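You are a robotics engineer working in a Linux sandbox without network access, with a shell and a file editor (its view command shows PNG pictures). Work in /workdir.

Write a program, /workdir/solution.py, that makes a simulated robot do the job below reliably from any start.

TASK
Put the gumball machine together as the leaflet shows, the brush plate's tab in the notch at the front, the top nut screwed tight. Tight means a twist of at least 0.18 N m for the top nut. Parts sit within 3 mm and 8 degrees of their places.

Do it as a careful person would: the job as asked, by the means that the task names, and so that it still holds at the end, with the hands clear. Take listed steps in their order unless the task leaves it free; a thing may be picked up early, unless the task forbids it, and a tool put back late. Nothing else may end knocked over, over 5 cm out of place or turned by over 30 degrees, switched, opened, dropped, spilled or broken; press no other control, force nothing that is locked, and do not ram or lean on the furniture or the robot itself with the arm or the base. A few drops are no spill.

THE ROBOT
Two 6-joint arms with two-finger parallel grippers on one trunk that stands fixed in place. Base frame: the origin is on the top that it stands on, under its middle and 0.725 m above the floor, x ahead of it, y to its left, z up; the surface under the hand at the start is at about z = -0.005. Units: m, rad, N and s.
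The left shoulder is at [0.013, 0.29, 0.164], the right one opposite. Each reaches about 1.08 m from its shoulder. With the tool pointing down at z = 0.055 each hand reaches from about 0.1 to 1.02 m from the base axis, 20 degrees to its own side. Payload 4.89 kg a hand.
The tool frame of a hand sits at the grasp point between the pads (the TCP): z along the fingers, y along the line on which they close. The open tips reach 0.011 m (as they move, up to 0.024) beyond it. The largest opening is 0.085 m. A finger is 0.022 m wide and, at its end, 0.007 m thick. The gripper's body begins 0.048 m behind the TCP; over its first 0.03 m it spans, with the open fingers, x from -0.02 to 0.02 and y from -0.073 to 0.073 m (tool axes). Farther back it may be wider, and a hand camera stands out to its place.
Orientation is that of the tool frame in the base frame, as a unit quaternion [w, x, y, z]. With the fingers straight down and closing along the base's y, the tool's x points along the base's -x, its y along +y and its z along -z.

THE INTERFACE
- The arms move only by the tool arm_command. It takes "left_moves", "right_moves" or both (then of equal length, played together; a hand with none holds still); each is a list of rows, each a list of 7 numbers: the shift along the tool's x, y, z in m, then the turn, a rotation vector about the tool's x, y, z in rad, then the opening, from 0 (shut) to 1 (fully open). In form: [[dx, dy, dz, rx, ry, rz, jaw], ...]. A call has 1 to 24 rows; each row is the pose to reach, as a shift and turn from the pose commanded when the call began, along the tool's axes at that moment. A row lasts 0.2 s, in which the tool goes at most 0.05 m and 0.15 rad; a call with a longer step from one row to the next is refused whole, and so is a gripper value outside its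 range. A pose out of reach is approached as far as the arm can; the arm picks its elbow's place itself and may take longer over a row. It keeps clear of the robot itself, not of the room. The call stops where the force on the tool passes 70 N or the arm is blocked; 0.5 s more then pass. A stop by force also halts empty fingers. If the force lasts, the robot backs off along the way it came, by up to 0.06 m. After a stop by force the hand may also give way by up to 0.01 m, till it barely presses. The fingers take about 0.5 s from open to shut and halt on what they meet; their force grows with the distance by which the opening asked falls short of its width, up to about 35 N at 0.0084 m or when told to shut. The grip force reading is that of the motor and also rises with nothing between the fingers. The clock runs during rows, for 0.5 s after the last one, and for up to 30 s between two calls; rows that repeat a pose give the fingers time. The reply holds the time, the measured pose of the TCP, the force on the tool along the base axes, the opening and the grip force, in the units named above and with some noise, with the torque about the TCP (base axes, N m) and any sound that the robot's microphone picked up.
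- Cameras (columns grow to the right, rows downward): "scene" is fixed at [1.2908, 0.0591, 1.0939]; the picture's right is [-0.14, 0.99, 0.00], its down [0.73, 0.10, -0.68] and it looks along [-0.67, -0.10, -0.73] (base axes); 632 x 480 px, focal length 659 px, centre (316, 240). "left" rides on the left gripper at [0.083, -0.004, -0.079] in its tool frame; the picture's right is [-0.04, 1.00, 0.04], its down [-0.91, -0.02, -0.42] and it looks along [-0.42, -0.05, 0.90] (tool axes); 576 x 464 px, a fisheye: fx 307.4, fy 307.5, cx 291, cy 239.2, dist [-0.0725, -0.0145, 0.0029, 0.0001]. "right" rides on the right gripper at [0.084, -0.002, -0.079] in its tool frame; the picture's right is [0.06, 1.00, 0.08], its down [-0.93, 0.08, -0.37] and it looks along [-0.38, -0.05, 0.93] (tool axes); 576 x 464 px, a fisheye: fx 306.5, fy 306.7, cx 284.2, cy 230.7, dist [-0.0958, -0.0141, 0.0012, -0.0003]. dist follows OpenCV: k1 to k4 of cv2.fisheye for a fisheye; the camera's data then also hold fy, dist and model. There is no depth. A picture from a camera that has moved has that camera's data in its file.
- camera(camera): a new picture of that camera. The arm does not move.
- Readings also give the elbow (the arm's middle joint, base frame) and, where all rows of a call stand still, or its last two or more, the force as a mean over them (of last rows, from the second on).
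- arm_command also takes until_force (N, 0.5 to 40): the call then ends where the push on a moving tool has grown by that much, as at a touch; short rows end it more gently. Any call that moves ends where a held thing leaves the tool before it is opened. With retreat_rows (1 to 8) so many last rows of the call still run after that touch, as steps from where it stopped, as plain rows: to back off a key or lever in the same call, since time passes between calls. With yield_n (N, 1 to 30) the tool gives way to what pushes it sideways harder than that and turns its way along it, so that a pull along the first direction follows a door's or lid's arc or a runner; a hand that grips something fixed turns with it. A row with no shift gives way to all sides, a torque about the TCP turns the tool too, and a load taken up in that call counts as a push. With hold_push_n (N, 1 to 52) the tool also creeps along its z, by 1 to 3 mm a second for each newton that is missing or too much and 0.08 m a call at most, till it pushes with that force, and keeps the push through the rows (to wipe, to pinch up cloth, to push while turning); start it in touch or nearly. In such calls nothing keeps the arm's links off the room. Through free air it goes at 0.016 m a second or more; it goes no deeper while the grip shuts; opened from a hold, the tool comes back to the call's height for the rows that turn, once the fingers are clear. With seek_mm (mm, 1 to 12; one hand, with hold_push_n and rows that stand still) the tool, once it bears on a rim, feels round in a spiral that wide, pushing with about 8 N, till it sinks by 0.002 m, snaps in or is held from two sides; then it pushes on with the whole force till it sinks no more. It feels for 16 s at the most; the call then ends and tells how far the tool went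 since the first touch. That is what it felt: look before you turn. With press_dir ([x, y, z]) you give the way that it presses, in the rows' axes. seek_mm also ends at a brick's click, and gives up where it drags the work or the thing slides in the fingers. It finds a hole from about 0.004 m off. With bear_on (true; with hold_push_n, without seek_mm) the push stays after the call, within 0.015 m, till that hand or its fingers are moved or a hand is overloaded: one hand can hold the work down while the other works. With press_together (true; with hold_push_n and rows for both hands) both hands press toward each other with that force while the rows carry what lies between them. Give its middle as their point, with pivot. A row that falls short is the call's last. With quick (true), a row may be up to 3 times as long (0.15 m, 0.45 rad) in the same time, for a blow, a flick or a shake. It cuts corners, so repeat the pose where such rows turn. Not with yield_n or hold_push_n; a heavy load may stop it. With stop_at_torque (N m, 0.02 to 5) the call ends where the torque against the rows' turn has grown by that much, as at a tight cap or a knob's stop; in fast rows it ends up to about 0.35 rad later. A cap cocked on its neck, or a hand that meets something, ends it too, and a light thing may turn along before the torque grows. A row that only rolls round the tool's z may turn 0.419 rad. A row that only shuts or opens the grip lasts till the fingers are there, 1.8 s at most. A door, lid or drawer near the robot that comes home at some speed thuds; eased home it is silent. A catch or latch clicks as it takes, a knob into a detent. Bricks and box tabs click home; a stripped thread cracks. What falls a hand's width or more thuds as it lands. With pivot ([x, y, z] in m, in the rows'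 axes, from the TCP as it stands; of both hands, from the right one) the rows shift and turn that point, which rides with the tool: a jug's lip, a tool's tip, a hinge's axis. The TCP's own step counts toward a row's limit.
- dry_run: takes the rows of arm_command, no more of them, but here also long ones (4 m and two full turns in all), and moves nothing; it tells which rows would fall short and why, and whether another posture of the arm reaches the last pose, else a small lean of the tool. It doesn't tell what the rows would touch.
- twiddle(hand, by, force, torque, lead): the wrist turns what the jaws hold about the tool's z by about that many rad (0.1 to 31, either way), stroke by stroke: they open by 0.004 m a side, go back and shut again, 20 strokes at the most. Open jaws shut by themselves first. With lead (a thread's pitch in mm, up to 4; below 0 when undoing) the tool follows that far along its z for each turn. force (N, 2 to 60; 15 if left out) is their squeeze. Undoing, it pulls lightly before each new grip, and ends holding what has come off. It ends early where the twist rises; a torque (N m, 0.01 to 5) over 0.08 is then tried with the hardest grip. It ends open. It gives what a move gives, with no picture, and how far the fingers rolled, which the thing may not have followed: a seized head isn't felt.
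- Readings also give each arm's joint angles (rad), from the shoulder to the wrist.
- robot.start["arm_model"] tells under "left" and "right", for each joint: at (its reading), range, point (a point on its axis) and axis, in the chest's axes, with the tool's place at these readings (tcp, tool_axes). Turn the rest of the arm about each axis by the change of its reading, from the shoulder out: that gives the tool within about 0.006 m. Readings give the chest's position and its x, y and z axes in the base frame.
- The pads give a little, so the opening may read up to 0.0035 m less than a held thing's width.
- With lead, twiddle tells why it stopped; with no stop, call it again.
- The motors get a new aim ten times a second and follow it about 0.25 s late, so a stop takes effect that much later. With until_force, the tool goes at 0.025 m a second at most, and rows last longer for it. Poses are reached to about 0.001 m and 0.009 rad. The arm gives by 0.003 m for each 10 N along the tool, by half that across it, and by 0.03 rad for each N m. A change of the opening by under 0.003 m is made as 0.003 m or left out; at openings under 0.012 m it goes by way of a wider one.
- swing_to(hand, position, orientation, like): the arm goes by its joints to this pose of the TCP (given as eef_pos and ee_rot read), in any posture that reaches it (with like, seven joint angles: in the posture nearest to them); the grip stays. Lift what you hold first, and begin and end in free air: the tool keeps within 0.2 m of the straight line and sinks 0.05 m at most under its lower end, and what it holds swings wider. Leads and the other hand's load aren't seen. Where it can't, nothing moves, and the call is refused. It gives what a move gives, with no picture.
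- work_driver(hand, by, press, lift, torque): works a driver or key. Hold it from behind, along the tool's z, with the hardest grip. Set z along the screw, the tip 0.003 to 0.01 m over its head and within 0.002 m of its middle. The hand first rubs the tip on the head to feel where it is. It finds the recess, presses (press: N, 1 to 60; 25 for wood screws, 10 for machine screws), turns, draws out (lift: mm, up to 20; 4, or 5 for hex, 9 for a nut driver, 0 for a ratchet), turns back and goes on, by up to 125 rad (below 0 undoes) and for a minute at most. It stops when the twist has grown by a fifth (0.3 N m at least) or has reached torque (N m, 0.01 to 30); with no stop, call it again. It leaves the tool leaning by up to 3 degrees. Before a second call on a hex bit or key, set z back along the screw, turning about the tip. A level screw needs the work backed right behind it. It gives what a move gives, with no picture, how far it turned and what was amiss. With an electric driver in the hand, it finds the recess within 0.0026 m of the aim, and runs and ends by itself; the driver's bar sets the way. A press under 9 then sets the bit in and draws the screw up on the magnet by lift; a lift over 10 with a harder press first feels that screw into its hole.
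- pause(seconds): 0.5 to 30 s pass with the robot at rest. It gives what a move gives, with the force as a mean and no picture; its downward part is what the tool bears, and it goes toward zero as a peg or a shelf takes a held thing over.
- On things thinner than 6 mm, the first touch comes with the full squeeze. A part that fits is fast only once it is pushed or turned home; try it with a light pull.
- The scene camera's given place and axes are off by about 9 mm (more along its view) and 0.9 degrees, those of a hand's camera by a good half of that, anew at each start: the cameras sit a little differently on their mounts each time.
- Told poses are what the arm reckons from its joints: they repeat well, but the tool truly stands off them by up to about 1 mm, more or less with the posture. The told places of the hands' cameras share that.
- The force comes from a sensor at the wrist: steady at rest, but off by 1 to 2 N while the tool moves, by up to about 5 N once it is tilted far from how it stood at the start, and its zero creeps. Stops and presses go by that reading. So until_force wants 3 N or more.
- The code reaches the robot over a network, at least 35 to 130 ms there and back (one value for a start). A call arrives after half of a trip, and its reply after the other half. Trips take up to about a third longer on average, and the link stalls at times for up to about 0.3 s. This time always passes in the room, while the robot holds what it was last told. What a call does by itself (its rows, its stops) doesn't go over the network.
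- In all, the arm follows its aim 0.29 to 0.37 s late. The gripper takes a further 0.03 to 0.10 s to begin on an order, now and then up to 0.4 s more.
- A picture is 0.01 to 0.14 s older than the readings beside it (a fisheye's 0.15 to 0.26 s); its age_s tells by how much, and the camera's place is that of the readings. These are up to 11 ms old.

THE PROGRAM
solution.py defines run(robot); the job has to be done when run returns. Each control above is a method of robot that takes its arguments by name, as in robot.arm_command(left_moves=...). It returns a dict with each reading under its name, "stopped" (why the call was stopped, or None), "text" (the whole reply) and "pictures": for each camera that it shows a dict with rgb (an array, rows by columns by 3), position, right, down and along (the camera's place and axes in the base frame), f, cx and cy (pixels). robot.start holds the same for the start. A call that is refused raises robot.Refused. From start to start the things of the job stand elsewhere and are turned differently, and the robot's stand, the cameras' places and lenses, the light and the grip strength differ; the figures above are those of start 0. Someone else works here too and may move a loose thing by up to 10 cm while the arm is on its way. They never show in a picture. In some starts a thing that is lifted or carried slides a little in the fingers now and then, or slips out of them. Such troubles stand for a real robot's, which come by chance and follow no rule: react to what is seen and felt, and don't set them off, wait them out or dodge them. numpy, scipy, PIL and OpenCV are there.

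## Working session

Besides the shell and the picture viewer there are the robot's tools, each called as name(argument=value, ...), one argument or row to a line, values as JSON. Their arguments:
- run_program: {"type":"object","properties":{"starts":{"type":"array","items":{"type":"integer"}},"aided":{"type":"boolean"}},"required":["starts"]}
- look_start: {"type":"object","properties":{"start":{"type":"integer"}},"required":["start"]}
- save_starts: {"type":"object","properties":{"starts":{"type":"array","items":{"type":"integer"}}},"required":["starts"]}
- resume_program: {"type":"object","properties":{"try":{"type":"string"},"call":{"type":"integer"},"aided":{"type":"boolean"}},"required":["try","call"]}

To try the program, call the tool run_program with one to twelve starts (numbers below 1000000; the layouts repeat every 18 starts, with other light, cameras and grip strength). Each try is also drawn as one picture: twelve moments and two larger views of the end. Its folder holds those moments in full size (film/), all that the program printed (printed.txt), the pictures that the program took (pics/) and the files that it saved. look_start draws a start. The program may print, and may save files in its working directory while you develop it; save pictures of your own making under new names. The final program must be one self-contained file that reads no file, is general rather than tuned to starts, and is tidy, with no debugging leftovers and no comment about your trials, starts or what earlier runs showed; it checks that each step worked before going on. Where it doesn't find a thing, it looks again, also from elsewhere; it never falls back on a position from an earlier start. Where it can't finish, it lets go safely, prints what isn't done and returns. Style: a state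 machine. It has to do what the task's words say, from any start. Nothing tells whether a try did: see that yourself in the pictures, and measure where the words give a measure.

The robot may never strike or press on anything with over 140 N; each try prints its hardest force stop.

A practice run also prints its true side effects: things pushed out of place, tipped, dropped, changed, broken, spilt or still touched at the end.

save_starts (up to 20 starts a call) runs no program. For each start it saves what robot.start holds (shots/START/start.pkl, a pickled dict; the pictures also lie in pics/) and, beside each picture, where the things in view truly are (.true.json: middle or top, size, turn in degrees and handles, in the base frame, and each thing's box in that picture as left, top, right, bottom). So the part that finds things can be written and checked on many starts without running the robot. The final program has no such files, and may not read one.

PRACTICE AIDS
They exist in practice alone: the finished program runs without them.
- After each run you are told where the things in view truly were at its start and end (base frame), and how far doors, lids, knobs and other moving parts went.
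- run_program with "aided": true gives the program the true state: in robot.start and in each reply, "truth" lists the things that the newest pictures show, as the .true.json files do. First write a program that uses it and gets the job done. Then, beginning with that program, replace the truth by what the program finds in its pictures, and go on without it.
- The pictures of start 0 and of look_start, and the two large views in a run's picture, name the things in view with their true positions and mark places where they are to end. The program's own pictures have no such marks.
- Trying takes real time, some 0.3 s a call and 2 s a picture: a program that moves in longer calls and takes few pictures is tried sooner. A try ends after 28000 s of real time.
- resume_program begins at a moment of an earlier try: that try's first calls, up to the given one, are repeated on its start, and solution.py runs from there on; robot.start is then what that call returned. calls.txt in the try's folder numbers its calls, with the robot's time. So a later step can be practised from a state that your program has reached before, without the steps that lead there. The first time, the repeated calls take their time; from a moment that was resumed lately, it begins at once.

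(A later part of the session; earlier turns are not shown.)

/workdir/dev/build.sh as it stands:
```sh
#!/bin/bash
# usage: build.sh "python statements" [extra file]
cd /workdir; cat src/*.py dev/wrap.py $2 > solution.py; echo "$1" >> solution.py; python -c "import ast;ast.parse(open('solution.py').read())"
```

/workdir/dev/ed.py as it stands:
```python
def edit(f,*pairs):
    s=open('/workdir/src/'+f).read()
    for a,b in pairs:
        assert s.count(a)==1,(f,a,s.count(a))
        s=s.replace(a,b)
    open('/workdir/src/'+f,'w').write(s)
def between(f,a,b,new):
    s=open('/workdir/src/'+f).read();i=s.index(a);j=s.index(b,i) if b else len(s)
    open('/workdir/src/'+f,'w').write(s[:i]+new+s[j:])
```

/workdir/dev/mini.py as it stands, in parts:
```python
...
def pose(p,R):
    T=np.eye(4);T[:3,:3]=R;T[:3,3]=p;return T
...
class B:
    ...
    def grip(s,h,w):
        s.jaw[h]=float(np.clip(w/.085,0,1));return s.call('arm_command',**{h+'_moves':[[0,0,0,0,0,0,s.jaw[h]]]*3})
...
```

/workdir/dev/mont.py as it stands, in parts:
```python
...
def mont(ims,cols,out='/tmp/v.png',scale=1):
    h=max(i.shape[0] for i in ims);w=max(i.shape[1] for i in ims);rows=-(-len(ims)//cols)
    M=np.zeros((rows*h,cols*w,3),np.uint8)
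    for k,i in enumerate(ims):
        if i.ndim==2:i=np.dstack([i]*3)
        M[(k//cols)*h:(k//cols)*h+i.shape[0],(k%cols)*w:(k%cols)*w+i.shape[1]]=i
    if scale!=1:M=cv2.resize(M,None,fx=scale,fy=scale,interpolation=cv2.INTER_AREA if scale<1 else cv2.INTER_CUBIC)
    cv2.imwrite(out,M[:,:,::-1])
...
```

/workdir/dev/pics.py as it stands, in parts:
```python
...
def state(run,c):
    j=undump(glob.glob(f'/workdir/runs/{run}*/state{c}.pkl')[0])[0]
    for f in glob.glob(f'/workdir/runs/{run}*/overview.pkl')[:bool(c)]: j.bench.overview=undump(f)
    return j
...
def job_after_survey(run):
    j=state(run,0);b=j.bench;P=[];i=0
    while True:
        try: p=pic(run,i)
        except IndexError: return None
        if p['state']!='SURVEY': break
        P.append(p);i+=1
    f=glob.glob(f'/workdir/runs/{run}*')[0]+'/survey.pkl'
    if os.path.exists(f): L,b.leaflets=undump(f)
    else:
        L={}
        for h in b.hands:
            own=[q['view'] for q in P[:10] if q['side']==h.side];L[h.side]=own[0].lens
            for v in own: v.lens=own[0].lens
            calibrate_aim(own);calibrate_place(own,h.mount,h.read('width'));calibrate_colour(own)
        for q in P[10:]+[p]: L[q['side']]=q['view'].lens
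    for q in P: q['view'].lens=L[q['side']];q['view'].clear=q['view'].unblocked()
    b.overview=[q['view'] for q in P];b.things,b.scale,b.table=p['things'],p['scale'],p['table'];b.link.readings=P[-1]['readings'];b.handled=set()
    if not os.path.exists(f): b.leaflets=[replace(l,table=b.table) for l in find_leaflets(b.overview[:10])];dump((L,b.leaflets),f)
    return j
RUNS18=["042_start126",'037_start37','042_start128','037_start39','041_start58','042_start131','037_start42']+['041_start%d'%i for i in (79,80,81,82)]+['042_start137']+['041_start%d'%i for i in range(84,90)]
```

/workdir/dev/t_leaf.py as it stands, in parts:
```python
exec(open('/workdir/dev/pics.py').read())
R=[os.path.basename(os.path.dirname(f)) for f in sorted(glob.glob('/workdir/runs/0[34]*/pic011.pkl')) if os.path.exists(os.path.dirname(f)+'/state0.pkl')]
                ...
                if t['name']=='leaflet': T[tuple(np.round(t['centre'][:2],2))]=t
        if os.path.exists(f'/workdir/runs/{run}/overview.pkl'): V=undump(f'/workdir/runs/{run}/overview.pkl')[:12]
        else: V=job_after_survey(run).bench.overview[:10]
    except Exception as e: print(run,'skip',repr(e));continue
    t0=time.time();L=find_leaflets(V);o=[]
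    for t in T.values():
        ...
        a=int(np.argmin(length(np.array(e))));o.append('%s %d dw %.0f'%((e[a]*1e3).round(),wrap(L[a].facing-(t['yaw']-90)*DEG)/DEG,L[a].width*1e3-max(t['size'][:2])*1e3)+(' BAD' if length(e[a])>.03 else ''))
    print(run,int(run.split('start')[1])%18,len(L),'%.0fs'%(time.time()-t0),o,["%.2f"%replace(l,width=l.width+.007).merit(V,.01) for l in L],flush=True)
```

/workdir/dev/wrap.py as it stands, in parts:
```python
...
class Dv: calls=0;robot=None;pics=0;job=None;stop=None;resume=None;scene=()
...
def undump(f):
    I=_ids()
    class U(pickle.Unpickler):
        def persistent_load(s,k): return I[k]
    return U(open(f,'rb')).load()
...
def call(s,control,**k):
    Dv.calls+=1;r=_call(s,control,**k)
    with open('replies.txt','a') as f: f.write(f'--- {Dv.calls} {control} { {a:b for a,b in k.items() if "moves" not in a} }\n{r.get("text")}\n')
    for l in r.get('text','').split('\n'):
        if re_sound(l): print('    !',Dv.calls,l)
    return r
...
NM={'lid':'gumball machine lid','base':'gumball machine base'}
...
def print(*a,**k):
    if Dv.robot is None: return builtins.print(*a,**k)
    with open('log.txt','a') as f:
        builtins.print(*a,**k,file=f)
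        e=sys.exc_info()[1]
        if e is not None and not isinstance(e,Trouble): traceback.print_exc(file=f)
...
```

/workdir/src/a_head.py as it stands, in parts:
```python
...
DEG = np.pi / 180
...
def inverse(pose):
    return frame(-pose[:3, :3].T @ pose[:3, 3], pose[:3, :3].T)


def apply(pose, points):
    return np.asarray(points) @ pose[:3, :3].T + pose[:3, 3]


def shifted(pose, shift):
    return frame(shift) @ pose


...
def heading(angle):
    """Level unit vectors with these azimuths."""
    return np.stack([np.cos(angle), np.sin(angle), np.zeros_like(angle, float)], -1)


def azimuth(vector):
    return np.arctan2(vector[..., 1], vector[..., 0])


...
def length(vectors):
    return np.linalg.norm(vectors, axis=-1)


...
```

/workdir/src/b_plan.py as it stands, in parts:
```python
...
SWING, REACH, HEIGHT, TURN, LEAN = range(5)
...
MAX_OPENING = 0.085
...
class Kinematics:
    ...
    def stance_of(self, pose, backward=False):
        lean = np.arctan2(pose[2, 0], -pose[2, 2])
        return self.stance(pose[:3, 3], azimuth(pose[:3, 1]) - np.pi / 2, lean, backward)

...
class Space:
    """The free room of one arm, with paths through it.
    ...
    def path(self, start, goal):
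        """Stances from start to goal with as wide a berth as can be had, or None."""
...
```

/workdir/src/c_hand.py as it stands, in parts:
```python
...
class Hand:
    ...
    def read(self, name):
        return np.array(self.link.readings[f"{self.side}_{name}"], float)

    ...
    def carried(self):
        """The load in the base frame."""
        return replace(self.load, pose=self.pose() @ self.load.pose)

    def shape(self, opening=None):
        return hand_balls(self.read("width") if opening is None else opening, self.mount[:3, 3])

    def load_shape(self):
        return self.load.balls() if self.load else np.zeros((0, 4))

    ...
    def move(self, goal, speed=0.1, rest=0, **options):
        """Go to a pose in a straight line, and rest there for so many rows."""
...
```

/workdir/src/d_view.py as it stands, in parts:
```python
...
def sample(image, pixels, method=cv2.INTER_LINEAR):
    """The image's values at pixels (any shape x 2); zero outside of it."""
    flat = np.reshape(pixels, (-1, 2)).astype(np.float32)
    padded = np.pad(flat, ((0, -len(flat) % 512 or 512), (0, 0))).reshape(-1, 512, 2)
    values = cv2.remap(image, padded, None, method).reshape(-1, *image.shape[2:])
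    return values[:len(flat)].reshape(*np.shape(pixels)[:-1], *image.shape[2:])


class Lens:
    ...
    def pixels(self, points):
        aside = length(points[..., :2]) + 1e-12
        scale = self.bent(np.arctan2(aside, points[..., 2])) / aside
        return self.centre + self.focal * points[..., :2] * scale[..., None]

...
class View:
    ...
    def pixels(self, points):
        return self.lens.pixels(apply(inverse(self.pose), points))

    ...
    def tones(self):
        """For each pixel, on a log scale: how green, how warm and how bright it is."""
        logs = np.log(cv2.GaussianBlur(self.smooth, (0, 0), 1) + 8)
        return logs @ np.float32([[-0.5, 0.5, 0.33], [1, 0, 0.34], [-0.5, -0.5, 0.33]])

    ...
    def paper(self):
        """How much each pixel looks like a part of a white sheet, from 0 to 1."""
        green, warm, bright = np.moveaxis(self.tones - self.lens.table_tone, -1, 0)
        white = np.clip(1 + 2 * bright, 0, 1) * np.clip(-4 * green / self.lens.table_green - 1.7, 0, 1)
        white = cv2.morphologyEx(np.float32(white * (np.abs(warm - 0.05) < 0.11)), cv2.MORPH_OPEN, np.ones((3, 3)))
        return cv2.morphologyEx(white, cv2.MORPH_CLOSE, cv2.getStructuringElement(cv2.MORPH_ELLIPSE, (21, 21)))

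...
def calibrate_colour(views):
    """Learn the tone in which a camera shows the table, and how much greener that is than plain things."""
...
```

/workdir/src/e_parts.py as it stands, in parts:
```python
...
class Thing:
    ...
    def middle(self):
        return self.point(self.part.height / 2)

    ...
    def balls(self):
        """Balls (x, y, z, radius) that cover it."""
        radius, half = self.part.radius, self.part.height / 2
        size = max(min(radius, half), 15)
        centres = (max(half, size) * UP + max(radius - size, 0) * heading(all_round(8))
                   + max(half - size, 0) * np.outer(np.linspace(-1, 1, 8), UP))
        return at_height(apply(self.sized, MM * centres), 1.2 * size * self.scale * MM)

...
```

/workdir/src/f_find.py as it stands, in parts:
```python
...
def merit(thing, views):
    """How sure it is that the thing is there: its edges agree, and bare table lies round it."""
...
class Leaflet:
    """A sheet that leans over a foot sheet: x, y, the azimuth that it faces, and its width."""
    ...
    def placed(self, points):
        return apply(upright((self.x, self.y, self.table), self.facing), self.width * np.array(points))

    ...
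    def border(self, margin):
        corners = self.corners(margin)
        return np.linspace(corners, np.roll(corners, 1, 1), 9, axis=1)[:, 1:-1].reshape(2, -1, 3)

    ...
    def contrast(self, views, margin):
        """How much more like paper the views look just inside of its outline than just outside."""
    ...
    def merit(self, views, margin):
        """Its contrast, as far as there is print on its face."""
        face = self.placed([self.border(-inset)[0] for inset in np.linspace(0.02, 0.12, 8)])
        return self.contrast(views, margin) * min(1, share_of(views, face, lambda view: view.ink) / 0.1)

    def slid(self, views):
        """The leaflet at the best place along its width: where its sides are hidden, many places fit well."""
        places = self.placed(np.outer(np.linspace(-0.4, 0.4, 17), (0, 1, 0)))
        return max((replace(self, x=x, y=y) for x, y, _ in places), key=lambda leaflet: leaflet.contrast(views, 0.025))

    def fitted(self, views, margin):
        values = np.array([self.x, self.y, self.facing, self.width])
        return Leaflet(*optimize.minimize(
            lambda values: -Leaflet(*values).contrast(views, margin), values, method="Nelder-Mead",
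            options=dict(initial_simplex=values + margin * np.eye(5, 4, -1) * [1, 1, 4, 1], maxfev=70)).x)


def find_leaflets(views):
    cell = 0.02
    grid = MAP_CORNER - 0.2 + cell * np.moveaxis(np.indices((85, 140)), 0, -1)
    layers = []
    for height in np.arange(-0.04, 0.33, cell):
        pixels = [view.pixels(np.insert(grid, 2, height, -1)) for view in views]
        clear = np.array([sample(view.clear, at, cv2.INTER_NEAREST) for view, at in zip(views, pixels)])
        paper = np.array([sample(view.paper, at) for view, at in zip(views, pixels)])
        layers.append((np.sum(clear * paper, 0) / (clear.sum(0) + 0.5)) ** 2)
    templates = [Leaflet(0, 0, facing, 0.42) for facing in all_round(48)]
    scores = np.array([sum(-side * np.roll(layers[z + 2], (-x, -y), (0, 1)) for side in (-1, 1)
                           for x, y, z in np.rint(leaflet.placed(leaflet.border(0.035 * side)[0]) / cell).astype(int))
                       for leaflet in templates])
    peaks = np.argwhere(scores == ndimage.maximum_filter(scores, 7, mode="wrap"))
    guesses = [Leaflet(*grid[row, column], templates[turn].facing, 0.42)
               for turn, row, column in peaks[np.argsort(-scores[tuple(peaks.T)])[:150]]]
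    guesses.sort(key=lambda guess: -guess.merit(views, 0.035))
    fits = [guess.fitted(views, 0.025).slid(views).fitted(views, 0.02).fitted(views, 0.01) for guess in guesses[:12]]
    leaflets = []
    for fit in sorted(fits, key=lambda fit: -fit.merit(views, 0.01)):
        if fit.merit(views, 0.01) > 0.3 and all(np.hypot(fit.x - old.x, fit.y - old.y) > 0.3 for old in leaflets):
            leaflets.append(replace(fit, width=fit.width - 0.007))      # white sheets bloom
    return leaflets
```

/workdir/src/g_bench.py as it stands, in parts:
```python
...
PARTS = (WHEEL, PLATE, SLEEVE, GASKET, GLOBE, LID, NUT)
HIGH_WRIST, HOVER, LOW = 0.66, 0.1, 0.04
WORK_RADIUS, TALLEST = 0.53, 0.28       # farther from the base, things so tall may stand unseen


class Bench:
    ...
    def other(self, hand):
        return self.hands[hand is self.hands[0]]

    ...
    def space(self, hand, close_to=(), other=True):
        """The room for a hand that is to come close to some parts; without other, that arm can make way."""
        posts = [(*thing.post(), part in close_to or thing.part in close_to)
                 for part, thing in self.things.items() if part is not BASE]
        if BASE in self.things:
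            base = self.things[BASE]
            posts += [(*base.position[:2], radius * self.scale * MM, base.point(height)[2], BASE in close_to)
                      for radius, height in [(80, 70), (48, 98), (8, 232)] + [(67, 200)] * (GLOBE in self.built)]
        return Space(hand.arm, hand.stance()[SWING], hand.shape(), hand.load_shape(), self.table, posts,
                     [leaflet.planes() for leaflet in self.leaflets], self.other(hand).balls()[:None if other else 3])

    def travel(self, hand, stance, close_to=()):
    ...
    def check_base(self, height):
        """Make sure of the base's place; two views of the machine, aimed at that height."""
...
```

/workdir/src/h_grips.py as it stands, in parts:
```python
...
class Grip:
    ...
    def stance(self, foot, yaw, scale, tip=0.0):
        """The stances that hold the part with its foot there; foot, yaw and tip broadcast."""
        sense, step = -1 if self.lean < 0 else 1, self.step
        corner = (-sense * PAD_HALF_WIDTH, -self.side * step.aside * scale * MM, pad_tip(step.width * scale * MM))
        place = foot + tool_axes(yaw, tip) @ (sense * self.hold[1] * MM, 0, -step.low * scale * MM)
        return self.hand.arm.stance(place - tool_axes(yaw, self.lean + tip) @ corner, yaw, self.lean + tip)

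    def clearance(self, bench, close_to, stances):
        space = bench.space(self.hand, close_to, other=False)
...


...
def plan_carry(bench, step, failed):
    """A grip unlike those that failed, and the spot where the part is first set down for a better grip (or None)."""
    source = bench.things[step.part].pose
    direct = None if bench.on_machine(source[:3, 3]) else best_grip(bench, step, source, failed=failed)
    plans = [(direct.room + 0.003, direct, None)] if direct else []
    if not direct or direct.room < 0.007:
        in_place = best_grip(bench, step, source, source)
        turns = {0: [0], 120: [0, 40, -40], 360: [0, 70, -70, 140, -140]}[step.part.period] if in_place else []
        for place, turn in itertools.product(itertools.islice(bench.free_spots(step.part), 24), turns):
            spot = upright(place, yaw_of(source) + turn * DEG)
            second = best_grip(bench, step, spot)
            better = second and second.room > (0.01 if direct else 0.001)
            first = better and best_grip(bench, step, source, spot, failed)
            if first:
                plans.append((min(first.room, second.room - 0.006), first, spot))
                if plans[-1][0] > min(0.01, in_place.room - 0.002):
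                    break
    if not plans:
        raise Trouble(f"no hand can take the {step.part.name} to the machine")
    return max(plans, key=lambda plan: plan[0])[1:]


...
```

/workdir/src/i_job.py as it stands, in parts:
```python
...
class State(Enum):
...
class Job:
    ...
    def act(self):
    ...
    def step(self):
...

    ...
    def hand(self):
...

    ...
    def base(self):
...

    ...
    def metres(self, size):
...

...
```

```bash
cd /workdir && cat > /tmp/t.py <<'EOF'
exec(open('/workdir/dev/pics.py').read())
s=open('/workdir/src/f_find.py').read();s=s[s.index('def find_leaflets'):].replace("    leaflets = []","    for l in sorted(fits,key=lambda l:-l.merit(views,.01))[:7]: print('  %.2f %.2f'%(l.merit(views,.01),l.contrast(views,.01)),np.array([l.x,l.y,l.facing,l.width]))\n    leaflets = []");exec(s)
for run in ('042_start126','043_start144','044_start152','045_start181','044_start156','047_start205'):
    V=undump(f'/workdir/runs/{run}/overview.pkl')[:12] if os.path.exists(f'/workdir/runs/{run}/overview.pkl') else job_after_survey(run).bench.overview[:10]
    print(run);L=find_leaflets(V)
l=L[1];t=Leaflet(-0.138,0.162,5.70,0.419)
for x in (l,t): print(np.array([replace(x,x=p[0],y=p[1]).contrast(V,.025) for p in x.placed(np.outer(np.linspace(-0.4, 0.4, 17), (0, 1, 0)))]).round(2), x.merit(V,.01))
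f=t.fitted(V,.01);print(f,f.merit(V,.01))
EOF
python /tmp/t.py
```

```text
042_start126
  0.83 0.83 [ 0.3583 -0.5097  0.9904  0.4176]
  0.52 0.52 [-0.4544  0.0611  0.8822  0.437 ]
  0.52 0.52 [-0.4539  0.0623  0.8804  0.4312]
  0.42 0.42 [ 0.3583 -0.5111  4.1252  0.4201]
  0.31 0.31 [-0.5077  0.8206  5.5974  0.3901]
  0.26 0.26 [-0.5606 -0.0248  2.4544  0.4685]
  0.23 0.31 [ 0.4275 -0.6827  5.8626  0.3921]
043_start144
  0.82 0.82 [ 0.3559 -0.5068  0.9686  0.4173]
  0.57 0.57 [-0.4548  0.0737  0.8886  0.4217]
  0.32 0.32 [-0.4687 -0.0617  2.309   0.4315]
  0.32 0.32 [-0.0105  1.3433  5.5658  0.3909]
  0.29 0.29 [ 0.4398 -0.6733  2.6967  0.3773]
  0.18 0.25 [-0.1515  0.9517  5.6061  0.4134]
  0.15 0.19 [ 0.2475 -0.5546  6.1544  0.4285]
044_start152
  0.78 0.78 [ 0.5925 -0.2405  3.1179  0.4227]
  0.77 0.77 [0.5674 0.7924 2.9021 0.423 ]
  0.77 0.77 [0.5673 0.7924 2.9032 0.4231]
  0.51 0.51 [ 0.5938 -0.2486 -0.0203  0.4351]
  0.32 0.32 [ 0.8823 -0.5102  6.267   0.4366]
  0.28 0.28 [ 0.7106 -0.3716  1.711   0.4332]
  0.25 0.25 [ 0.8799 -0.5017  3.141   0.4256]
045_start181
  0.79 0.79 [ 0.3402 -0.6031  0.694   0.3928]
  0.53 0.53 [-0.4431  0.0665  0.8661  0.3912]
  0.33 0.33 [ 0.3172 -0.755   5.4124  0.4099]
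  0.31 0.31 [-0.4528  0.825   5.7099  0.3915]
  0.25 0.25 [-0.4162 -0.0056  1.5718  0.3097]
  0.21 0.37 [ 0.1896 -0.6069  2.3024  0.4203]
  0.19 0.19 [ 0.3381 -0.6759  4.7367  0.3307]
044_start156
  0.31 0.31 [0.5619 0.5939 3.2336 0.4483]
  0.31 0.32 [0.5652 0.6016 3.2259 0.4586]
  0.14 0.17 [0.5428 0.5575 6.3588 0.3671]
  0.11 0.15 [0.6985 0.5806 4.7493 0.4652]
  0.11 0.11 [ 0.8495 -0.6913  6.0024  0.4366]
  0.08 0.13 [0.6826 0.4885 1.732  0.4196]
  0.08 0.11 [0.6113 0.5805 5.5215 0.4486]
047_start205
  0.80 0.80 [0.5496 0.8629 5.472  0.4151]
  0.54 0.54 [-0.064   0.2893  5.7699  0.4121]
  0.52 0.52 [-0.1346  0.1802  5.7376  0.4428]
  0.48 0.48 [0.5616 0.8974 2.3424 0.477 ]
  0.33 0.33 [0.5391 1.019  3.9804 0.432 ]
  0.32 0.32 [-0.4564 -0.1262  0.8002  0.3632]
  0.32 0.32 [0.5482 1.0331 0.7712 0.424 ]
[0.59 0.58 0.56 0.59 0.6  0.53 0.54 0.52 0.55 0.5  0.45 0.37 0.26 0.21 0.14 0.14 0.09] 0.49803474733960773
[0.19 0.22 0.24 0.26 0.28 0.31 0.35 0.54 0.62 0.57 0.57 0.59 0.51 0.54 0.46 0.5  0.48] 0.5714346370881512
Leaflet(x=np.float64(-0.1417209011931761), y=np.float64(0.16100581940786332), facing=np.float64(5.720146758674755), width=np.float64(0.4166554780781127), table=-0.005) 0.5869879428674245
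```

```bash
cd /workdir && cat > /tmp/e.py <<'EOF'
exec(open('/workdir/dev/ed.py').read())
edit('d_view.py', ('''        white = np.clip(1 + 2 * bright, 0, 1) * np.clip(-4 * green / self.lens.table_green - 1.7, 0, 1)
''','''        bright = (bright + 0.5) / (max(np.log(230) - self.lens.table_tone[2], 0) + 0.5)
        white = np.clip(bright, 0, 1) * np.clip(-4 * green / self.lens.table_green - 1.7, 0, 1)
'''))
edit('f_find.py', ('''    def slid(self, views):
        """The leaflet at the best place along its width: where its sides are hidden, many places fit well."""
        places = self.placed(np.outer(np.linspace(-0.4, 0.4, 17), (0, 1, 0)))
        return max((replace(self, x=x, y=y) for x, y, _ in places), key=lambda leaflet: leaflet.contrast(views, 0.025))
''','''    def clear_of(self, points):
        planes = self.planes()
        return np.max(points @ planes[:, :3].T - planes[:, 3], 1).min() > 0.05

    def slid(self, views, feet):
        """The leaflet at the best place along its width: where its sides are hidden, many places fit well."""
        places = self.placed(np.outer(np.linspace(-0.4, 0.4, 17), (0, 1, 0)))
        return max((replace(self, x=x, y=y) for x, y, _ in places),
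                   key=lambda leaflet: leaflet.clear_of(feet) * leaflet.contrast(views, 0.025))
'''),('def find_leaflets(views):\n','def find_leaflets(views, feet):\n    """The leaflets that the views show; none stands where the arms have their feet."""\n'),
('''    fits = [guess.fitted(views, 0.025).slid(views).fitted(views, 0.02).fitted(views, 0.01) for guess in guesses[:12]]
    leaflets = []
    for fit in sorted(fits, key=lambda fit: -fit.merit(views, 0.01)):
        if fit.merit(views, 0.01) > 0.3 and all(np.hypot(fit.x - old.x, fit.y - old.y) > 0.3 for old in leaflets):
''','''    fits = [guess.fitted(views, 0.025).slid(views, feet).fitted(views, 0.02).fitted(views, 0.01)
            for guess in guesses[:12]]
    scored, leaflets = [(fit.clear_of(feet) * fit.merit(views, 0.01), fit) for fit in fits], []
    for score, fit in sorted(scored, key=lambda pair: -pair[0]):
        if score > 0.27 and all(np.hypot(fit.x - other.x, fit.y - other.y) > 0.3 for other in leaflets):
'''))
edit('g_bench.py',('find_leaflets(views)','find_leaflets(views, np.array([hand.balls()[1, :3] for hand in self.hands]))'))
EOF
python /tmp/e.py; sed -i 's/find_leaflets(V)/find_leaflets(V,FEET)/; s/\["%.2f"%replace(l,width=l.width+.007).merit(V,.01) for l in L\]/["%.2f"%replace(l,width=l.width+.007).merit(V,.01) for l in L],[(round(float(l.x),2),round(float(l.y),2)) for l in L[2:]]/' dev/t_leaf.py; sed -i 's/find_leaflets(b.overview\[:10\])/find_leaflets(b.overview[:10],FEET)/' dev/pics.py; echo "FEET=np.array([(.013,.29,.03),(.013,-.29,.03)])" >> dev/pics.py; (python dev/t_leaf.py 0 > /tmp/l0.txt 2>&1 & python dev/t_leaf.py 1 > /tmp/l1.txt 2>&1; wait); sort /tmp/l0.txt /tmp/l1.txt | tr -d "'[]" | tr -s ' ' | cut -c10-
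```

```text
26 8 2 5s -1. 1. 0 dw -4 0.73, 0.72 
40 4 2 5s -0. 2. 0 dw -1 0.69, 0.62 
36 0 2 6s 1. 3. 0 dw -2 0.78, 0.46 
37 1 2 6s 0. 2. 0 dw -3 0.56, 0.53 
38 2 2 5s 2. 3. 0 dw -2 0.76, 0.43 
39 3 2 5s -0. 2. 0 dw -1 0.73, 0.50 
41 5 2 6s -0. 3. 0 dw -3 0.79, 0.53 
42 6 2 5s 2. 3. 0 dw -2 0.70, 0.65 
58 4 2 5s 2. 4. 0 dw -0 0.66, 0.61 
79 7 2 6s -2. 101. 0 dw -8 BAD 0.70, 0.27 
80 8 2 5s 0. -0. 0 dw -3, -1. 1. 1 dw -1 0.72, 0.64 
81 9 2 5s 1. 1. 0 dw -4 0.75, 0.55 
82 10 2 5s 1. 0. 0 dw -3 0.72, 0.70 
83 skip IndexError(list index out of range)
84 12 2 5s 1. 1. 0 dw -1 0.80, 0.67 
85 13 2 5s 1. 6. 0 dw 1 0.73, 0.72 
86 14 2 5s 1. 4. 0 dw 0 0.70, 0.56 
87 15 2 5s 1. 2. 1 dw -7 0.63, 0.51 
88 16 2 5s 1. 4. 1 dw 5 0.72, 0.61 
89 17 2 5s 0. -0. 0 dw 0 0.68, 0.63 
126 0 2 5s -1. 4. 0 dw 0 0.83, 0.54 
128 2 2 5s 1. 4. 0 dw -2 0.79, 0.52 
131 5 2 5s 1. 4. 0 dw -1 0.75, 0.52 
137 11 2 5s 3. 2. 0 dw 1 0.69, 0.69 
133 7 1 6s 36. -1001. -11 dw 56 BAD 0.36 
135 9 2 6s -1. 2. 0 dw -4 0.84, 0.65 
144 0 2 6s -1. 2. 0 dw -2 0.70, 0.52 
146 2 2 6s -0. 2. 0 dw -2 0.76, 0.42 
150 6 2 6s 2. 1. 0 dw 1 0.73, 0.68 
151 7 2 6s -120. 149. -79 dw 15 BAD 0.75, 0.29 
152 8 2 6s -1. 0. 0 dw -3 0.73, 0.71 
153 9 2 6s 1. 2. 0 dw -2 0.84, 0.59 
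154 10 2 6s -1. 2. 0 dw -4 0.72, 0.63 
155 11 2 6s 2. 4. 1 dw 0 0.72, 0.65 
156 12 0 6s MISSED 
157 13 2 6s -0. 3. 0 dw 4 0.77, 0.76 
158 14 2 6s -1. 1. 0 dw -5 0.71, 0.58 
159 15 2 6s 0. 2. 0 dw 0 0.79, 0.71 
160 16 2 6s 7. 1. 0 dw -0 0.70, 0.54 
161 17 2 6s 0. 1. 0 dw 3, 4. -9. 0 dw 3 0.84, 0.76 
162 0 1 6s -3. 2. 0 dw -6 0.49 
163 1 2 6s 1. 2. 0 dw -3 0.79, 0.57 
164 2 2 7s 2. 2. 0 dw -0 0.48, 0.38 
165 3 2 6s 1. 2. 0 dw 3 0.81, 0.59 
166 4 2 7s 1. 4. 0 dw -1 0.70, 0.62 
167 5 2 7s 2. 2. 0 dw 2 0.81, 0.55 
180 0 2 9s -1. 2. 0 dw -5 0.82, 0.55 
181 1 1 7s -0. 5. 0 dw -1 0.78 
182 2 2 6s 5. 8. 0 dw 6 0.55, 0.46 
183 3 2 9s -0. 6. 0 dw -2 0.82, 0.64 
184 4 2 7s 2. 5. 0 dw -1 0.66, 0.62 
185 5 2 8s 2. 3. 0 dw -4 0.71, 0.39 
201 3 2 6s -0. 3. 0 dw -5 0.81, 0.55 
205 7 2 6s 432. -35. 80 dw -44 BAD 0.80, 0.31 
```

```bash
cd /workdir && cp bak/src_046/d_view.py src/d_view.py && rm -f /tmp/v.png && cat > /tmp/t.py <<'EOF'
exec(open('/workdir/dev/pics.py').read())
j=state('044_start156',0);print([h.balls()[1] for h in j.bench.hands])
V=undump('/workdir/runs/044_start156/overview.pkl')[:12];l=Leaflet(0.5619,0.5939,3.2336,0.4483)
for i,v in enumerate(V):
    P=[v.pixels(l.placed(l.border(s*.01)).reshape(-1,3)) for s in(-1,1)];c=sample(v.clear,np.array(P),cv2.INTER_NEAREST).all(0)
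    print(i,c.sum(),[sample(v.paper,p)[c].mean().round(2) for p in P] if c.any() else '',v.lens.table_tone,v.lens.table_green)
I=[7,8,9,10]
mont([V[i].rgb for i in I]+[np.dstack([np.uint8(V[i].paper*255),np.uint8(V[i].paper*255),np.uint8(V[i].table*255)]) for i in I],4,scale=.6)
EOF
python /tmp/t.py
```

```text
[array([0.0601, 0.42  , 0.03  , 0.09  ]), array([ 0.0601, -0.42  ,  0.03  ,  0.09  ])]
0 39 [np.float32(0.47), np.float32(0.31)] [ 0.0659 -0.0003  5.0676] 0.12818408012390137
1 30 [np.float32(0.43), np.float32(0.21)] [ 0.0659 -0.0003  5.0676] 0.12818408012390137
2 54 [np.float32(0.98), np.float32(0.51)] [ 0.0659 -0.0003  5.0676] 0.12818408012390137
3 7 [np.float32(1.0), np.float32(0.0)] [ 0.0659 -0.0003  5.0676] 0.12818408012390137
4 40 [np.float32(0.99), np.float32(0.57)] [ 0.0659 -0.0003  5.0676] 0.12818408012390137
5 47 [np.float32(0.9), np.float32(0.43)] [ 0.0659 -0.0003  5.0676] 0.12818408012390137
6 23 [np.float32(0.14), np.float32(0.18)] [0.2217 0.1896 4.8186] 0.13930296897888184
7 53 [np.float32(0.0), np.float32(0.0)] [0.2217 0.1896 4.8186] 0.13930296897888184
8 11 [np.float32(0.0), np.float32(0.0)] [0.2217 0.1896 4.8186] 0.13930296897888184
9 0  [0.2217 0.1896 4.8186] 0.13930296897888184
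10 52 [np.float32(0.09), np.float32(0.11)] [0.2217 0.1896 4.8186] 0.13930296897888184
11 6 [np.float32(0.0), np.float32(0.0)] [0.2217 0.1896 4.8186] 0.13930296897888184
```

View /tmp/v.png

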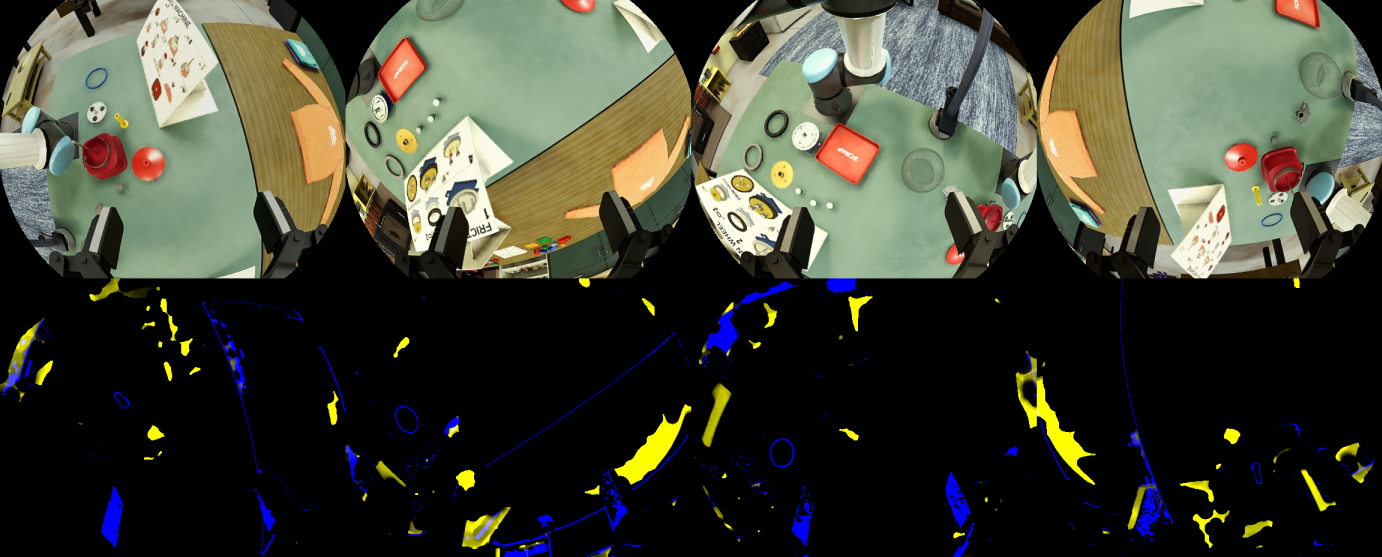

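```bash
cd /workdir && cat > /tmp/e.py <<'EOF'
exec(open('/workdir/dev/ed.py').read())
between('d_view.py','    parting = np.percentile(tones[:, 0], 90) - 0.05','def keypoints','''    purity = tones[:, 0] - np.abs(tones[:, 1])
    table = purity > np.percentile(purity, 85)
    for _ in range(5):
        lens.table_tone = np.median(tones[table], 0)
        green, warm, bright = (tones - lens.table_tone).T
        plain = (green < -0.05) & ~table & (np.abs(warm) < 0.15) & (np.abs(bright) < 0.7)
        lens.table_green = max(-np.median(np.append(green[plain], 0)), 0.06)
        table = (green > -lens.table_green / 2) & (np.abs(warm) < 0.12)


''')
EOF
cat dev/ed.py; python /tmp/e.py; sed -i 's/^FEET=.*/FEET=np.array([(.06,.42,.03),(.06,-.42,.03)])/' dev/pics.py; sed -n 210,230p src/d_view.py; cat > /tmp/t.py <<'EOF'
exec(open('/workdir/dev/pics.py').read())
for f in sorted(glob.glob('/workdir/runs/04*/overview.pkl')):
    V=undump(f)[:12];o=''
    for lens in {id(v.lens):v.lens for v in V}.values():
        W=[v for v in V if v.lens is lens];a=np.mean([v.table[v.clear>0].mean() for v in W]);t=np.append(lens.table_tone,lens.table_green)
        for v in W: del v.table
        calibrate_colour(W);b=np.mean([v.table[v.clear>0].mean() for v in W]);n=np.append(lens.table_tone,lens.table_green)
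        o+=' | %.2f %.2f %s d%.2f'%(a,b,n.round(2),abs(n-t).max())
    print(f.split('/')[3][9:],re.sub(' +',' ',o))
EOF
python /tmp/t.py
```

```text
def edit(f,*pairs):
    s=open('/workdir/src/'+f).read()
    for a,b in pairs:
        assert s.count(a)==1,(f,a,s.count(a))
        s=s.replace(a,b)
    open('/workdir/src/'+f,'w').write(s)
def between(f,a,b,new):
    s=open('/workdir/src/'+f).read();i=s.index(a);j=s.index(b,i) if b else len(s)
    open('/workdir/src/'+f,'w').write(s[:i]+new+s[j:])


def calibrate_colour(views):
    """Learn the tone in which a camera shows the table, and how much greener that is than plain things."""
    lens = views[0].lens
    tones = np.concatenate([view.tones[(lens.all_rays @ view.pose[2, :3] < -0.5) & (view.clear > 0)]
                            for view in views])
    purity = tones[:, 0] - np.abs(tones[:, 1])
    table = purity > np.percentile(purity, 85)
    for _ in range(5):
        lens.table_tone = np.median(tones[table], 0)
        green, warm, bright = (tones - lens.table_tone).T
        plain = (green < -0.05) & ~table & (np.abs(warm) < 0.15) & (np.abs(bright) < 0.7)
        lens.table_green = max(-np.median(np.append(green[plain], 0)), 0.06)
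        table = (green > -lens.table_green / 2) & (np.abs(warm) < 0.12)


def keypoints(view):
    """Rays (camera frame) and descriptors of the marks that a view shows when laid flat."""
    span = np.linspace(-1.5, 1.5, 840)
    ground = np.stack([*np.meshgrid(span, -span), np.full((len(span),) * 2, -1.0)], -1)
133  | 0.47 0.47 [0.22 0.11 5.19 0.18] d0.02 | 0.17 0.17 [0.23 0.03 4.91 0.18] d0.06
135  | 0.43 0.43 [ 0.14 -0.01 5.17 0.12] d0.02 | 0.31 0.31 [0.17 0.02 5.14 0.14] d0.07
144  | 0.31 0.31 [ 0.24 -0. 5.04 0.17] d0.00 | 0.34 0.34 [0.21 0.04 5.31 0.21] d0.00
146  | 0.34 0.34 [ 0.23 -0.01 5.05 0.17] d0.00 | 0.31 0.31 [0.23 0.06 5.08 0.21] d0.00
150  | 0.52 0.52 [ 0.13 -0.02 5.18 0.13] d0.02 | 0.43 0.43 [ 0.17 -0.05 4.94 0.17] d0.02
151  | 0.48 0.49 [0.28 0.01 4.81 0.28] d0.01 | 0.17 0.17 [ 0.26 -0.06 4.96 0.26] d0.00
152  | 0.33 0.33 [0.3 0.07 4.92 0.24] d0.00 | 0.45 0.45 [0.32 0.06 4.93 0.24] d0.00
153  | 0.42 0.42 [ 0.09 -0.04 5.29 0.12] d0.01 | 0.35 0.35 [ 0.13 -0.03 5.29 0.13] d0.09
154  | 0.50 0.50 [ 0.16 -0.04 5.31 0.16] d0.03 | 0.30 0.30 [ 0.22 -0.11 5.36 0.19] d0.02
155  | 0.46 0.46 [0.31 0.04 5.14 0.27] d0.00 | 0.44 0.44 [0.26 0.09 4.89 0.29] d0.00
156  | 0.36 0.39 [ 0.06 -0. 5.11 0.12] d0.05 | 0.02 0.48 [0.17 0.01 5.07 0.13] d0.25
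157  | 0.53 0.53 [ 0.18 -0.07 5.05 0.12] d0.00 | 0.40 0.40 [ 0.14 -0.05 4.97 0.16] d0.02
158  | 0.44 0.44 [ 0.14 -0.01 5.32 0.15] d0.01 | 0.37 0.37 [ 0.17 -0.07 5.11 0.18] d0.00
159  | 0.28 0.28 [0.13 0.03 5.15 0.13] d0.01 | 0.45 0.45 [0.16 0.02 5.12 0.16] d0.00
160  | 0.48 0.48 [0.16 0.04 4.91 0.16] d0.00 | 0.34 0.34 [0.12 0.06 5.18 0.13] d0.00
161  | 0.52 0.52 [ 0.19 -0.04 5.02 0.15] d0.00 | 0.42 0.42 [0.22 0.01 4.93 0.2 ] d0.00
162  | 0.35 0.35 [0.17 0.01 5.15 0.16] d0.00 | 0.22 0.22 [0.22 0.04 5.31 0.22] d0.00
163  | 0.40 0.40 [0.15 0.02 5.08 0.15] d0.01 | 0.38 0.38 [0.13 0.03 4.97 0.13] d0.02
164  | 0.35 0.35 [0.21 0. 5.17 0.22] d0.01 | 0.32 0.32 [ 0.19 -0.01 4.59 0.19] d0.01
165  | 0.35 0.35 [0.15 0.01 5.27 0.11] d0.00 | 0.37 0.37 [0.12 0.01 5.08 0.15] d0.00
166  | 0.55 0.55 [0.11 0.05 5.05 0.14] d0.03 | 0.48 0.48 [ 0.16 -0.02 5.15 0.13] d0.02
167  | 0.37 0.37 [ 0.2 -0.03 5.28 0.12] d0.00 | 0.31 0.31 [ 0.16 -0.07 5.2 0.15] d0.02
180  | 0.33 0.33 [0.14 0.05 5.25 0.13] d0.00 | 0.34 0.34 [0.13 0.02 5.02 0.17] d0.01
181  | 0.36 0.36 [ 0.08 -0.01 5.35 0.12] d0.00 | 0.26 0.26 [ 0.19 -0.03 5.24 0.18] d0.00
182  | 0.34 0.34 [0.16 0.05 5.01 0.18] d0.00 | 0.34 0.34 [0.23 0.13 4.92 0.24] d0.01
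183  | 0.43 0.43 [ 0.19 -0.03 5.28 0.21] d0.00 | 0.37 0.37 [ 0.22 -0.03 4.99 0.23] d0.00
184  | 0.57 0.57 [ 0.18 -0.01 4.98 0.12] d0.02 | 0.47 0.47 [ 0.13 -0.02 4.94 0.14] d0.02
185  | 0.35 0.35 [ 0.1 -0.04 5.21 0.18] d0.01 | 0.31 0.31 [ 0.17 -0.08 5.07 0.16] d0.04
201  | 0.44 0.44 [ 0.15 -0.01 5.07 0.19] d0.01 | 0.34 0.34 [ 0.23 -0.05 5.25 0.17] d0.03
205  | 0.48 0.48 [0.13 0.02 5.14 0.15] d0.03 | 0.18 0.18 [0.2 0.06 5.2 0.17] d0.00
```

```bash
cd /workdir && sed -i 's|^    t0=time.time();L=find_leaflets|    for lens in {id(v.lens):v.lens for v in V}.values(): calibrate_colour([v for v in V if v.lens is lens])\n    t0=time.time();L=find_leaflets|' dev/t_leaf.py; (python dev/t_leaf.py 0 > /tmp/l0.txt 2>&1 & python dev/t_leaf.py 1 > /tmp/l1.txt 2>&1; wait); sort /tmp/l0.txt /tmp/l1.txt | tr -d "'[]" | tr -s ' ' | cut -c10- | awk '{printf "%s | ", $0; if(NR%2==0) print ""}'
```

```text
26 8 2 7s -1. 1. 0 dw -5 0.78, 0.76  | 40 4 2 7s -1. 3. 0 dw 1 0.73, 0.71  | 
36 0 2 6s -1. 2. 0 dw -2 0.82, 0.56  | 37 1 2 6s 1. 2. 0 dw 3 0.61, 0.61  | 
38 2 2 8s 2. 1. 0 dw -2 0.78, 0.53  | 39 3 2 9s -1. 3. 0 dw 3 0.76, 0.54  | 
41 5 2 11s 1. 4. 0 dw 3 0.80, 0.59  | 42 6 2 9s -0. 2. 0 dw -2 0.75, 0.73  | 
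58 4 2 7s 0. 3. 1 dw 1 0.76, 0.72  | 79 7 2 8s 2. 2. 2 dw 7 0.69, 0.64  | 
80 8 2 7s -1. 3. 0 dw -1, -2. -0. 1 dw 0 0.78, 0.69  | 81 9 2 7s 1. 1. 0 dw -3 0.81, 0.62  | 
82 10 2 6s 1. -0. 0 dw -0 0.75, 0.72  | 83 skip IndexError(list index out of range) | 
84 12 3 7s 1. 0. 0 dw 5 0.83, 0.68, 0.27 (0.26, 1.0) | 85 13 2 7s 1. 6. 0 dw 2 0.77, 0.73  | 
86 14 2 7s -1. 2. 0 dw -5 0.69, 0.57  | 87 15 2 7s 0. 1. 0 dw -6 0.64, 0.63  | 
88 16 3 7s -1. 4. 1 dw 6 0.70, 0.61, 0.27 (0.42, 1.23) | 89 17 2 7s 1. 1. 0 dw 5 0.82, 0.77  | 
126 0 3 6s 0. 3. 0 dw 2 0.83, 0.53, 0.28 (-0.52, 0.82) | 128 2 2 6s 1. 4. 0 dw -2 0.79, 0.42  | 
131 5 2 6s 0. 3. 0 dw 3 0.83, 0.65  | 137 11 2 7s 3. 2. 1 dw 1 0.76, 0.74  | 
133 7 3 8s 3. 2. 1 dw 5 0.67, 0.33, 0.28 (0.53, 1.26) | 135 9 2 7s -2. 2. 0 dw -4 0.86, 0.66  | 
144 0 3 8s -0. -1. 0 dw 2 0.82, 0.58, 0.31 (-0.01, 1.35) | 146 2 2 8s -2. 2. 0 dw -1 0.81, 0.47  | 
150 6 2 7s 0. 2. 0 dw 2 0.78, 0.74  | 151 7 2 8s 1. 2. 1 dw 5 0.75, 0.66  | 
152 8 3 7s 1. 1. 1 dw -3 0.78, 0.74, 0.32 (0.88, -0.51) | 153 9 2 8s 1. 1. 0 dw -3 0.84, 0.67  | 
154 10 2 7s -1. 1. 0 dw -1 0.73, 0.64  | 155 11 2 7s 3. 3. 2 dw 1 0.79, 0.72  | 
156 12 2 7s 2. 4. 0 dw 1 0.61, 0.58  | 157 13 2 8s -0. 2. 0 dw 8 0.77, 0.77  | 
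158 14 2 7s 0. 0. 0 dw -0 0.72, 0.58  | 159 15 2 7s -0. 1. 0 dw 1 0.78, 0.71  | 
160 16 2 8s 10. 11. 2 dw 23 0.76, 0.51  | 161 17 2 9s 1. 2. 0 dw 7, 3. -9. 0 dw 7 0.86, 0.77  | 
162 0 2 7s -3. 1. 0 dw -6 0.57, 0.38  | 163 1 3 7s 1. 0. 0 dw 0 0.82, 0.60, 0.28 (-0.0, 1.33) | 
164 2 2 7s 2. 1. 0 dw 2 0.70, 0.42  | 165 3 2 7s 1. 1. 0 dw 2 0.81, 0.59  | 
166 4 2 7s 1. 5. 0 dw 4 0.73, 0.72  | 167 5 2 7s 0. 2. 0 dw 1 0.82, 0.57  | 
180 0 2 7s -1. 2. 0 dw -4 0.83, 0.59  | 181 1 3 7s -1. 4. 0 dw 0 0.79, 0.52, 0.34 (-0.45, 0.83) | 
182 2 2 7s 4. 5. 0 dw 5 0.63, 0.50  | 183 3 2 7s -0. 5. 0 dw 4 0.86, 0.67  | 
184 4 2 6s -0. 5. 1 dw 0 0.74, 0.73  | 185 5 2 8s 1. 3. 0 dw -4 0.74, 0.40  | 
201 3 2 9s -1. 2. 0 dw -6 0.84, 0.59  | 205 7 2 8s 2. -48. 3 dw -5 BAD 0.80, 0.58  | 
```

```bash
cd /workdir && cat > /tmp/e.py <<'EOF'
exec(open('/workdir/dev/ed.py').read())
edit('f_find.py',('score > 0.27','score > 0.35'))
edit('g_bench.py',('''        return Space(hand.arm, hand.stance()[SWING], hand.shape(), hand.load_shape(), self.table, posts,
                     [leaflet.planes() for leaflet in self.leaflets], self.other(hand).balls()[:None if other else 3])
''','''        balls = self.other(hand).balls()[:None if other else 3]
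        balls[3:, 3] += ARMS_APART
        return Space(hand.arm, hand.stance()[SWING], hand.shape(), hand.load_shape(), self.table, posts,
                     [leaflet.planes() for leaflet in self.leaflets], balls)
'''),('''may stand unseen
''','''may stand unseen
ARMS_APART = 0.01                       # the robot lets its arms come no closer
'''))
edit('h_grips.py',('''    plans = [(direct.room + 0.003, direct, None)] if direct else []
    if not direct or direct.room < 0.007:
''','''    plans = [(direct.room + 0.003 - 0.003 * len(failed), direct, None)] if direct else []
    if not direct or plans[0][0] < 0.01:
'''))
EOF
python /tmp/e.py; cat > dev/p_over.py <<'EOF'
def until(j,*S):
    while j.state.name not in S+('DONE','FINISH'): j.state=j.act()
    return j.state.name in S
def probe(j):
    j.state=j.act();rng=np.random.default_rng(int(j.bench.scale*1e6));b=j.bench
    for part in OVER:
        b.built=list(PARTS[:PARTS.index(part)]);j.state=State.CHOOSE;j.setbacks=0;j.failed=[]
        if not until(j,'AIM'): continue
        h=j.hand
        for _ in range(50):
            d=rng.uniform(0.005,0.115);P=shifted(h.pose(),d*heading(rng.uniform(0,7)))
            if b.space(h).clearance(np.linspace(h.stance(),h.arm.stance_of(P),6)[1:]).min()>0.01: break
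        with contextlib.suppress(Trouble): h.move(P)
        j.lost_at=np.append(h.carried().middle[:2],b.table);h.load=None;h.grip(j.metres(j.step.width)+.012);h.grip(MAX_OPENING)
        j.state=State.SEEK
        with contextlib.suppress(Trouble): b.check_base(j.step.seat+part.middle_height)
        r=b.link.call('camera',camera='scene')
        for t in r.get('truth',[]):
            if t['name']==NM.get(part.name,part.name):
                o=apply(inverse(j.base.sized),t['centre'])*1e3;print('DROPPED',part.name,'call',Dv.calls,'pic',Dv.pics-1,'from %.0f: off %.0f az %.0f z %.0f tilt %s'%(d*1e3,length(o[:2]),azimuth(o)/DEG,o[2],t['tilt']))
        sv=Dv.stop;Dv.stop=(len(b.built),'SEEK');j.act();Dv.stop=sv
EOF
dev/build.sh "OVER=[WHEEL,PLATE,GASKET]" dev/p_over.py; sed -n 1,125p src/e_parts.py
```

```text
# ---------------------------------------------------------------------------------------------
# The parts' outlines, and their fit to pictures
#
# Sizes here are in mm, for a machine of scale 1; the true scale is found at each start. A part's
# frame lies on its axis at its foot, with z up and x toward the front (notch, tab).
# ---------------------------------------------------------------------------------------------

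def circle(radius, squareness=2):
    """A contour round the axis; a radius below zero makes it that of a hole."""
    ring = heading(np.sign(radius) * np.linspace(0, 2 * np.pi, int(np.clip(abs(radius) * 2.5, 25, 73))))[:, :2]
    return abs(radius) * ring / np.linalg.norm(ring, squareness, axis=1, keepdims=True)


def polyline(*corners, step=3):
    legs = [np.linspace(first, last, int(length(np.subtract(last, first)) / step) + 2)[:-1]
            for first, last in zip(corners, corners[1:])]
    return np.concatenate(legs + [corners[-1:]])


def arc(radius, first, last):
    return radius * heading(np.linspace(first, last, int((last - first) / 4) + 2) * DEG)[:, :2]


def at_height(contour, height):
    return np.column_stack([contour, np.full(len(contour), height)])


@dataclass
class Rim:
    """A level edge, by its contour with the material on the left."""
    contour: np.ndarray
    height: float
    shade: tuple

    def edges(self, eye):
        corners = MM * at_height(self.contour, self.height)
        along = unit(np.diff(corners, axis=0))
        return Edges((corners[1:] + corners[:-1]) / 2, along, np.cross(along, UP), self.shade)

    def support(self, normals):
        """Where planes with these normals touch the rim, if it is round."""
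        radius = length(self.contour[0]) * np.sign(self.contour[1, 1])
        return MM * (radius * unit(normals * [1, 1, 0]) + self.height * UP)


@dataclass
class Lip(Rim):
    """The rim at the upper (end 1) or lower (end -1) end of a glass tube, where it borders on less glass."""
    end: int

    def edges(self, eye):
        edges = super().edges(eye)
        sight = eye - edges.points
        return edges[self.end * sight[:, 2] * np.sum(sight * edges.outward, -1) < 0]


@dataclass
class Shaft:
    """The two flanks of a cylinder on the axis."""
    radius: float
    bottom: float
    top: float
    shade: tuple

    def edges(self, eye):
        count = int((self.top - self.bottom) * length(unit(eye - self.top * MM * UP)[:2]) / 2)
        spread = np.arccos(min(self.radius * MM / (length(eye[:2]) + 1e-9), 1))
        return joined([straight_edge(MM * (self.radius * side + self.bottom * UP),
                                     MM * (self.radius * side + self.top * UP), side, self.shade, count)
                       for side in heading(azimuth(eye) + np.array([-spread, spread]))])


@dataclass
class Gleam(Shaft):
    """The patch on a lying chrome cylinder that mirrors the room and not the table; top is its free end."""
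    spread: float

    def edges(self, eye):
        sides = -heading(azimuth(-eye) / 2 + np.linspace(-1, 1, int(self.radius * self.spread)) * self.spread)
        ends, around = MM * (self.radius * sides + np.outer((self.bottom, self.top), UP)[:, None]), np.cross(UP, sides)
        return joined([Edges(ends[1], around, np.sign(self.top - self.bottom) * UP, self.shade),
                       straight_edge(*ends[:, 0], -around[0], self.shade, 6),
                       straight_edge(*ends[:, -1], around[-1], self.shade, 6)])


@dataclass
class Hull:
    """The silhouette of a convex body, by its corners."""
    corners: np.ndarray
    shade: tuple
    step: float = 5

    def edges(self, eye):
        corners = MM * self.corners
        axes = np.linalg.svd((corners.mean(0) - eye)[None])[2]
        rays = (corners - eye) @ axes.T
        order = cv2.convexHull(np.float32(rays[:, 1:] / rays[:, :1]), returnPoints=False)[:, 0]
        sides = corners[np.roll(order, -1)] - corners[order]
        ends = np.cumsum(length(sides))
        way = np.arange(0, ends[-1], self.step * MM)
        side = np.searchsorted(ends, way)
        along = unit(sides[side])
        points = (corners[order] + sides)[side] - (ends[side] - way)[:, None] * along
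        outward = np.cross(along, unit(points - eye))
        return Edges(points, along, outward * np.sign(outward @ (eye - corners.mean(0)))[:, None], self.shade)


@dataclass
class Ball:
    """A sphere on the axis, of which only a belt is there."""
    radius: float
    middle: float
    belt: float
    shade: tuple

    def edges(self, eye):
        centre, radius = self.middle * MM * UP, self.radius * MM
        toward, share = unit(eye - centre), min(radius / length(eye - centre), 1)
        ring = heading(all_round(120))[:, :2] @ np.linalg.svd(toward[None])[2][1:]
        outward = share * toward + np.sqrt(1 - share ** 2) * ring
        edges = Edges(centre + radius * outward, np.cross(toward, ring), outward, self.shade)
        return edges[np.abs(outward[:, 2]) * self.radius < self.belt / 2]
```

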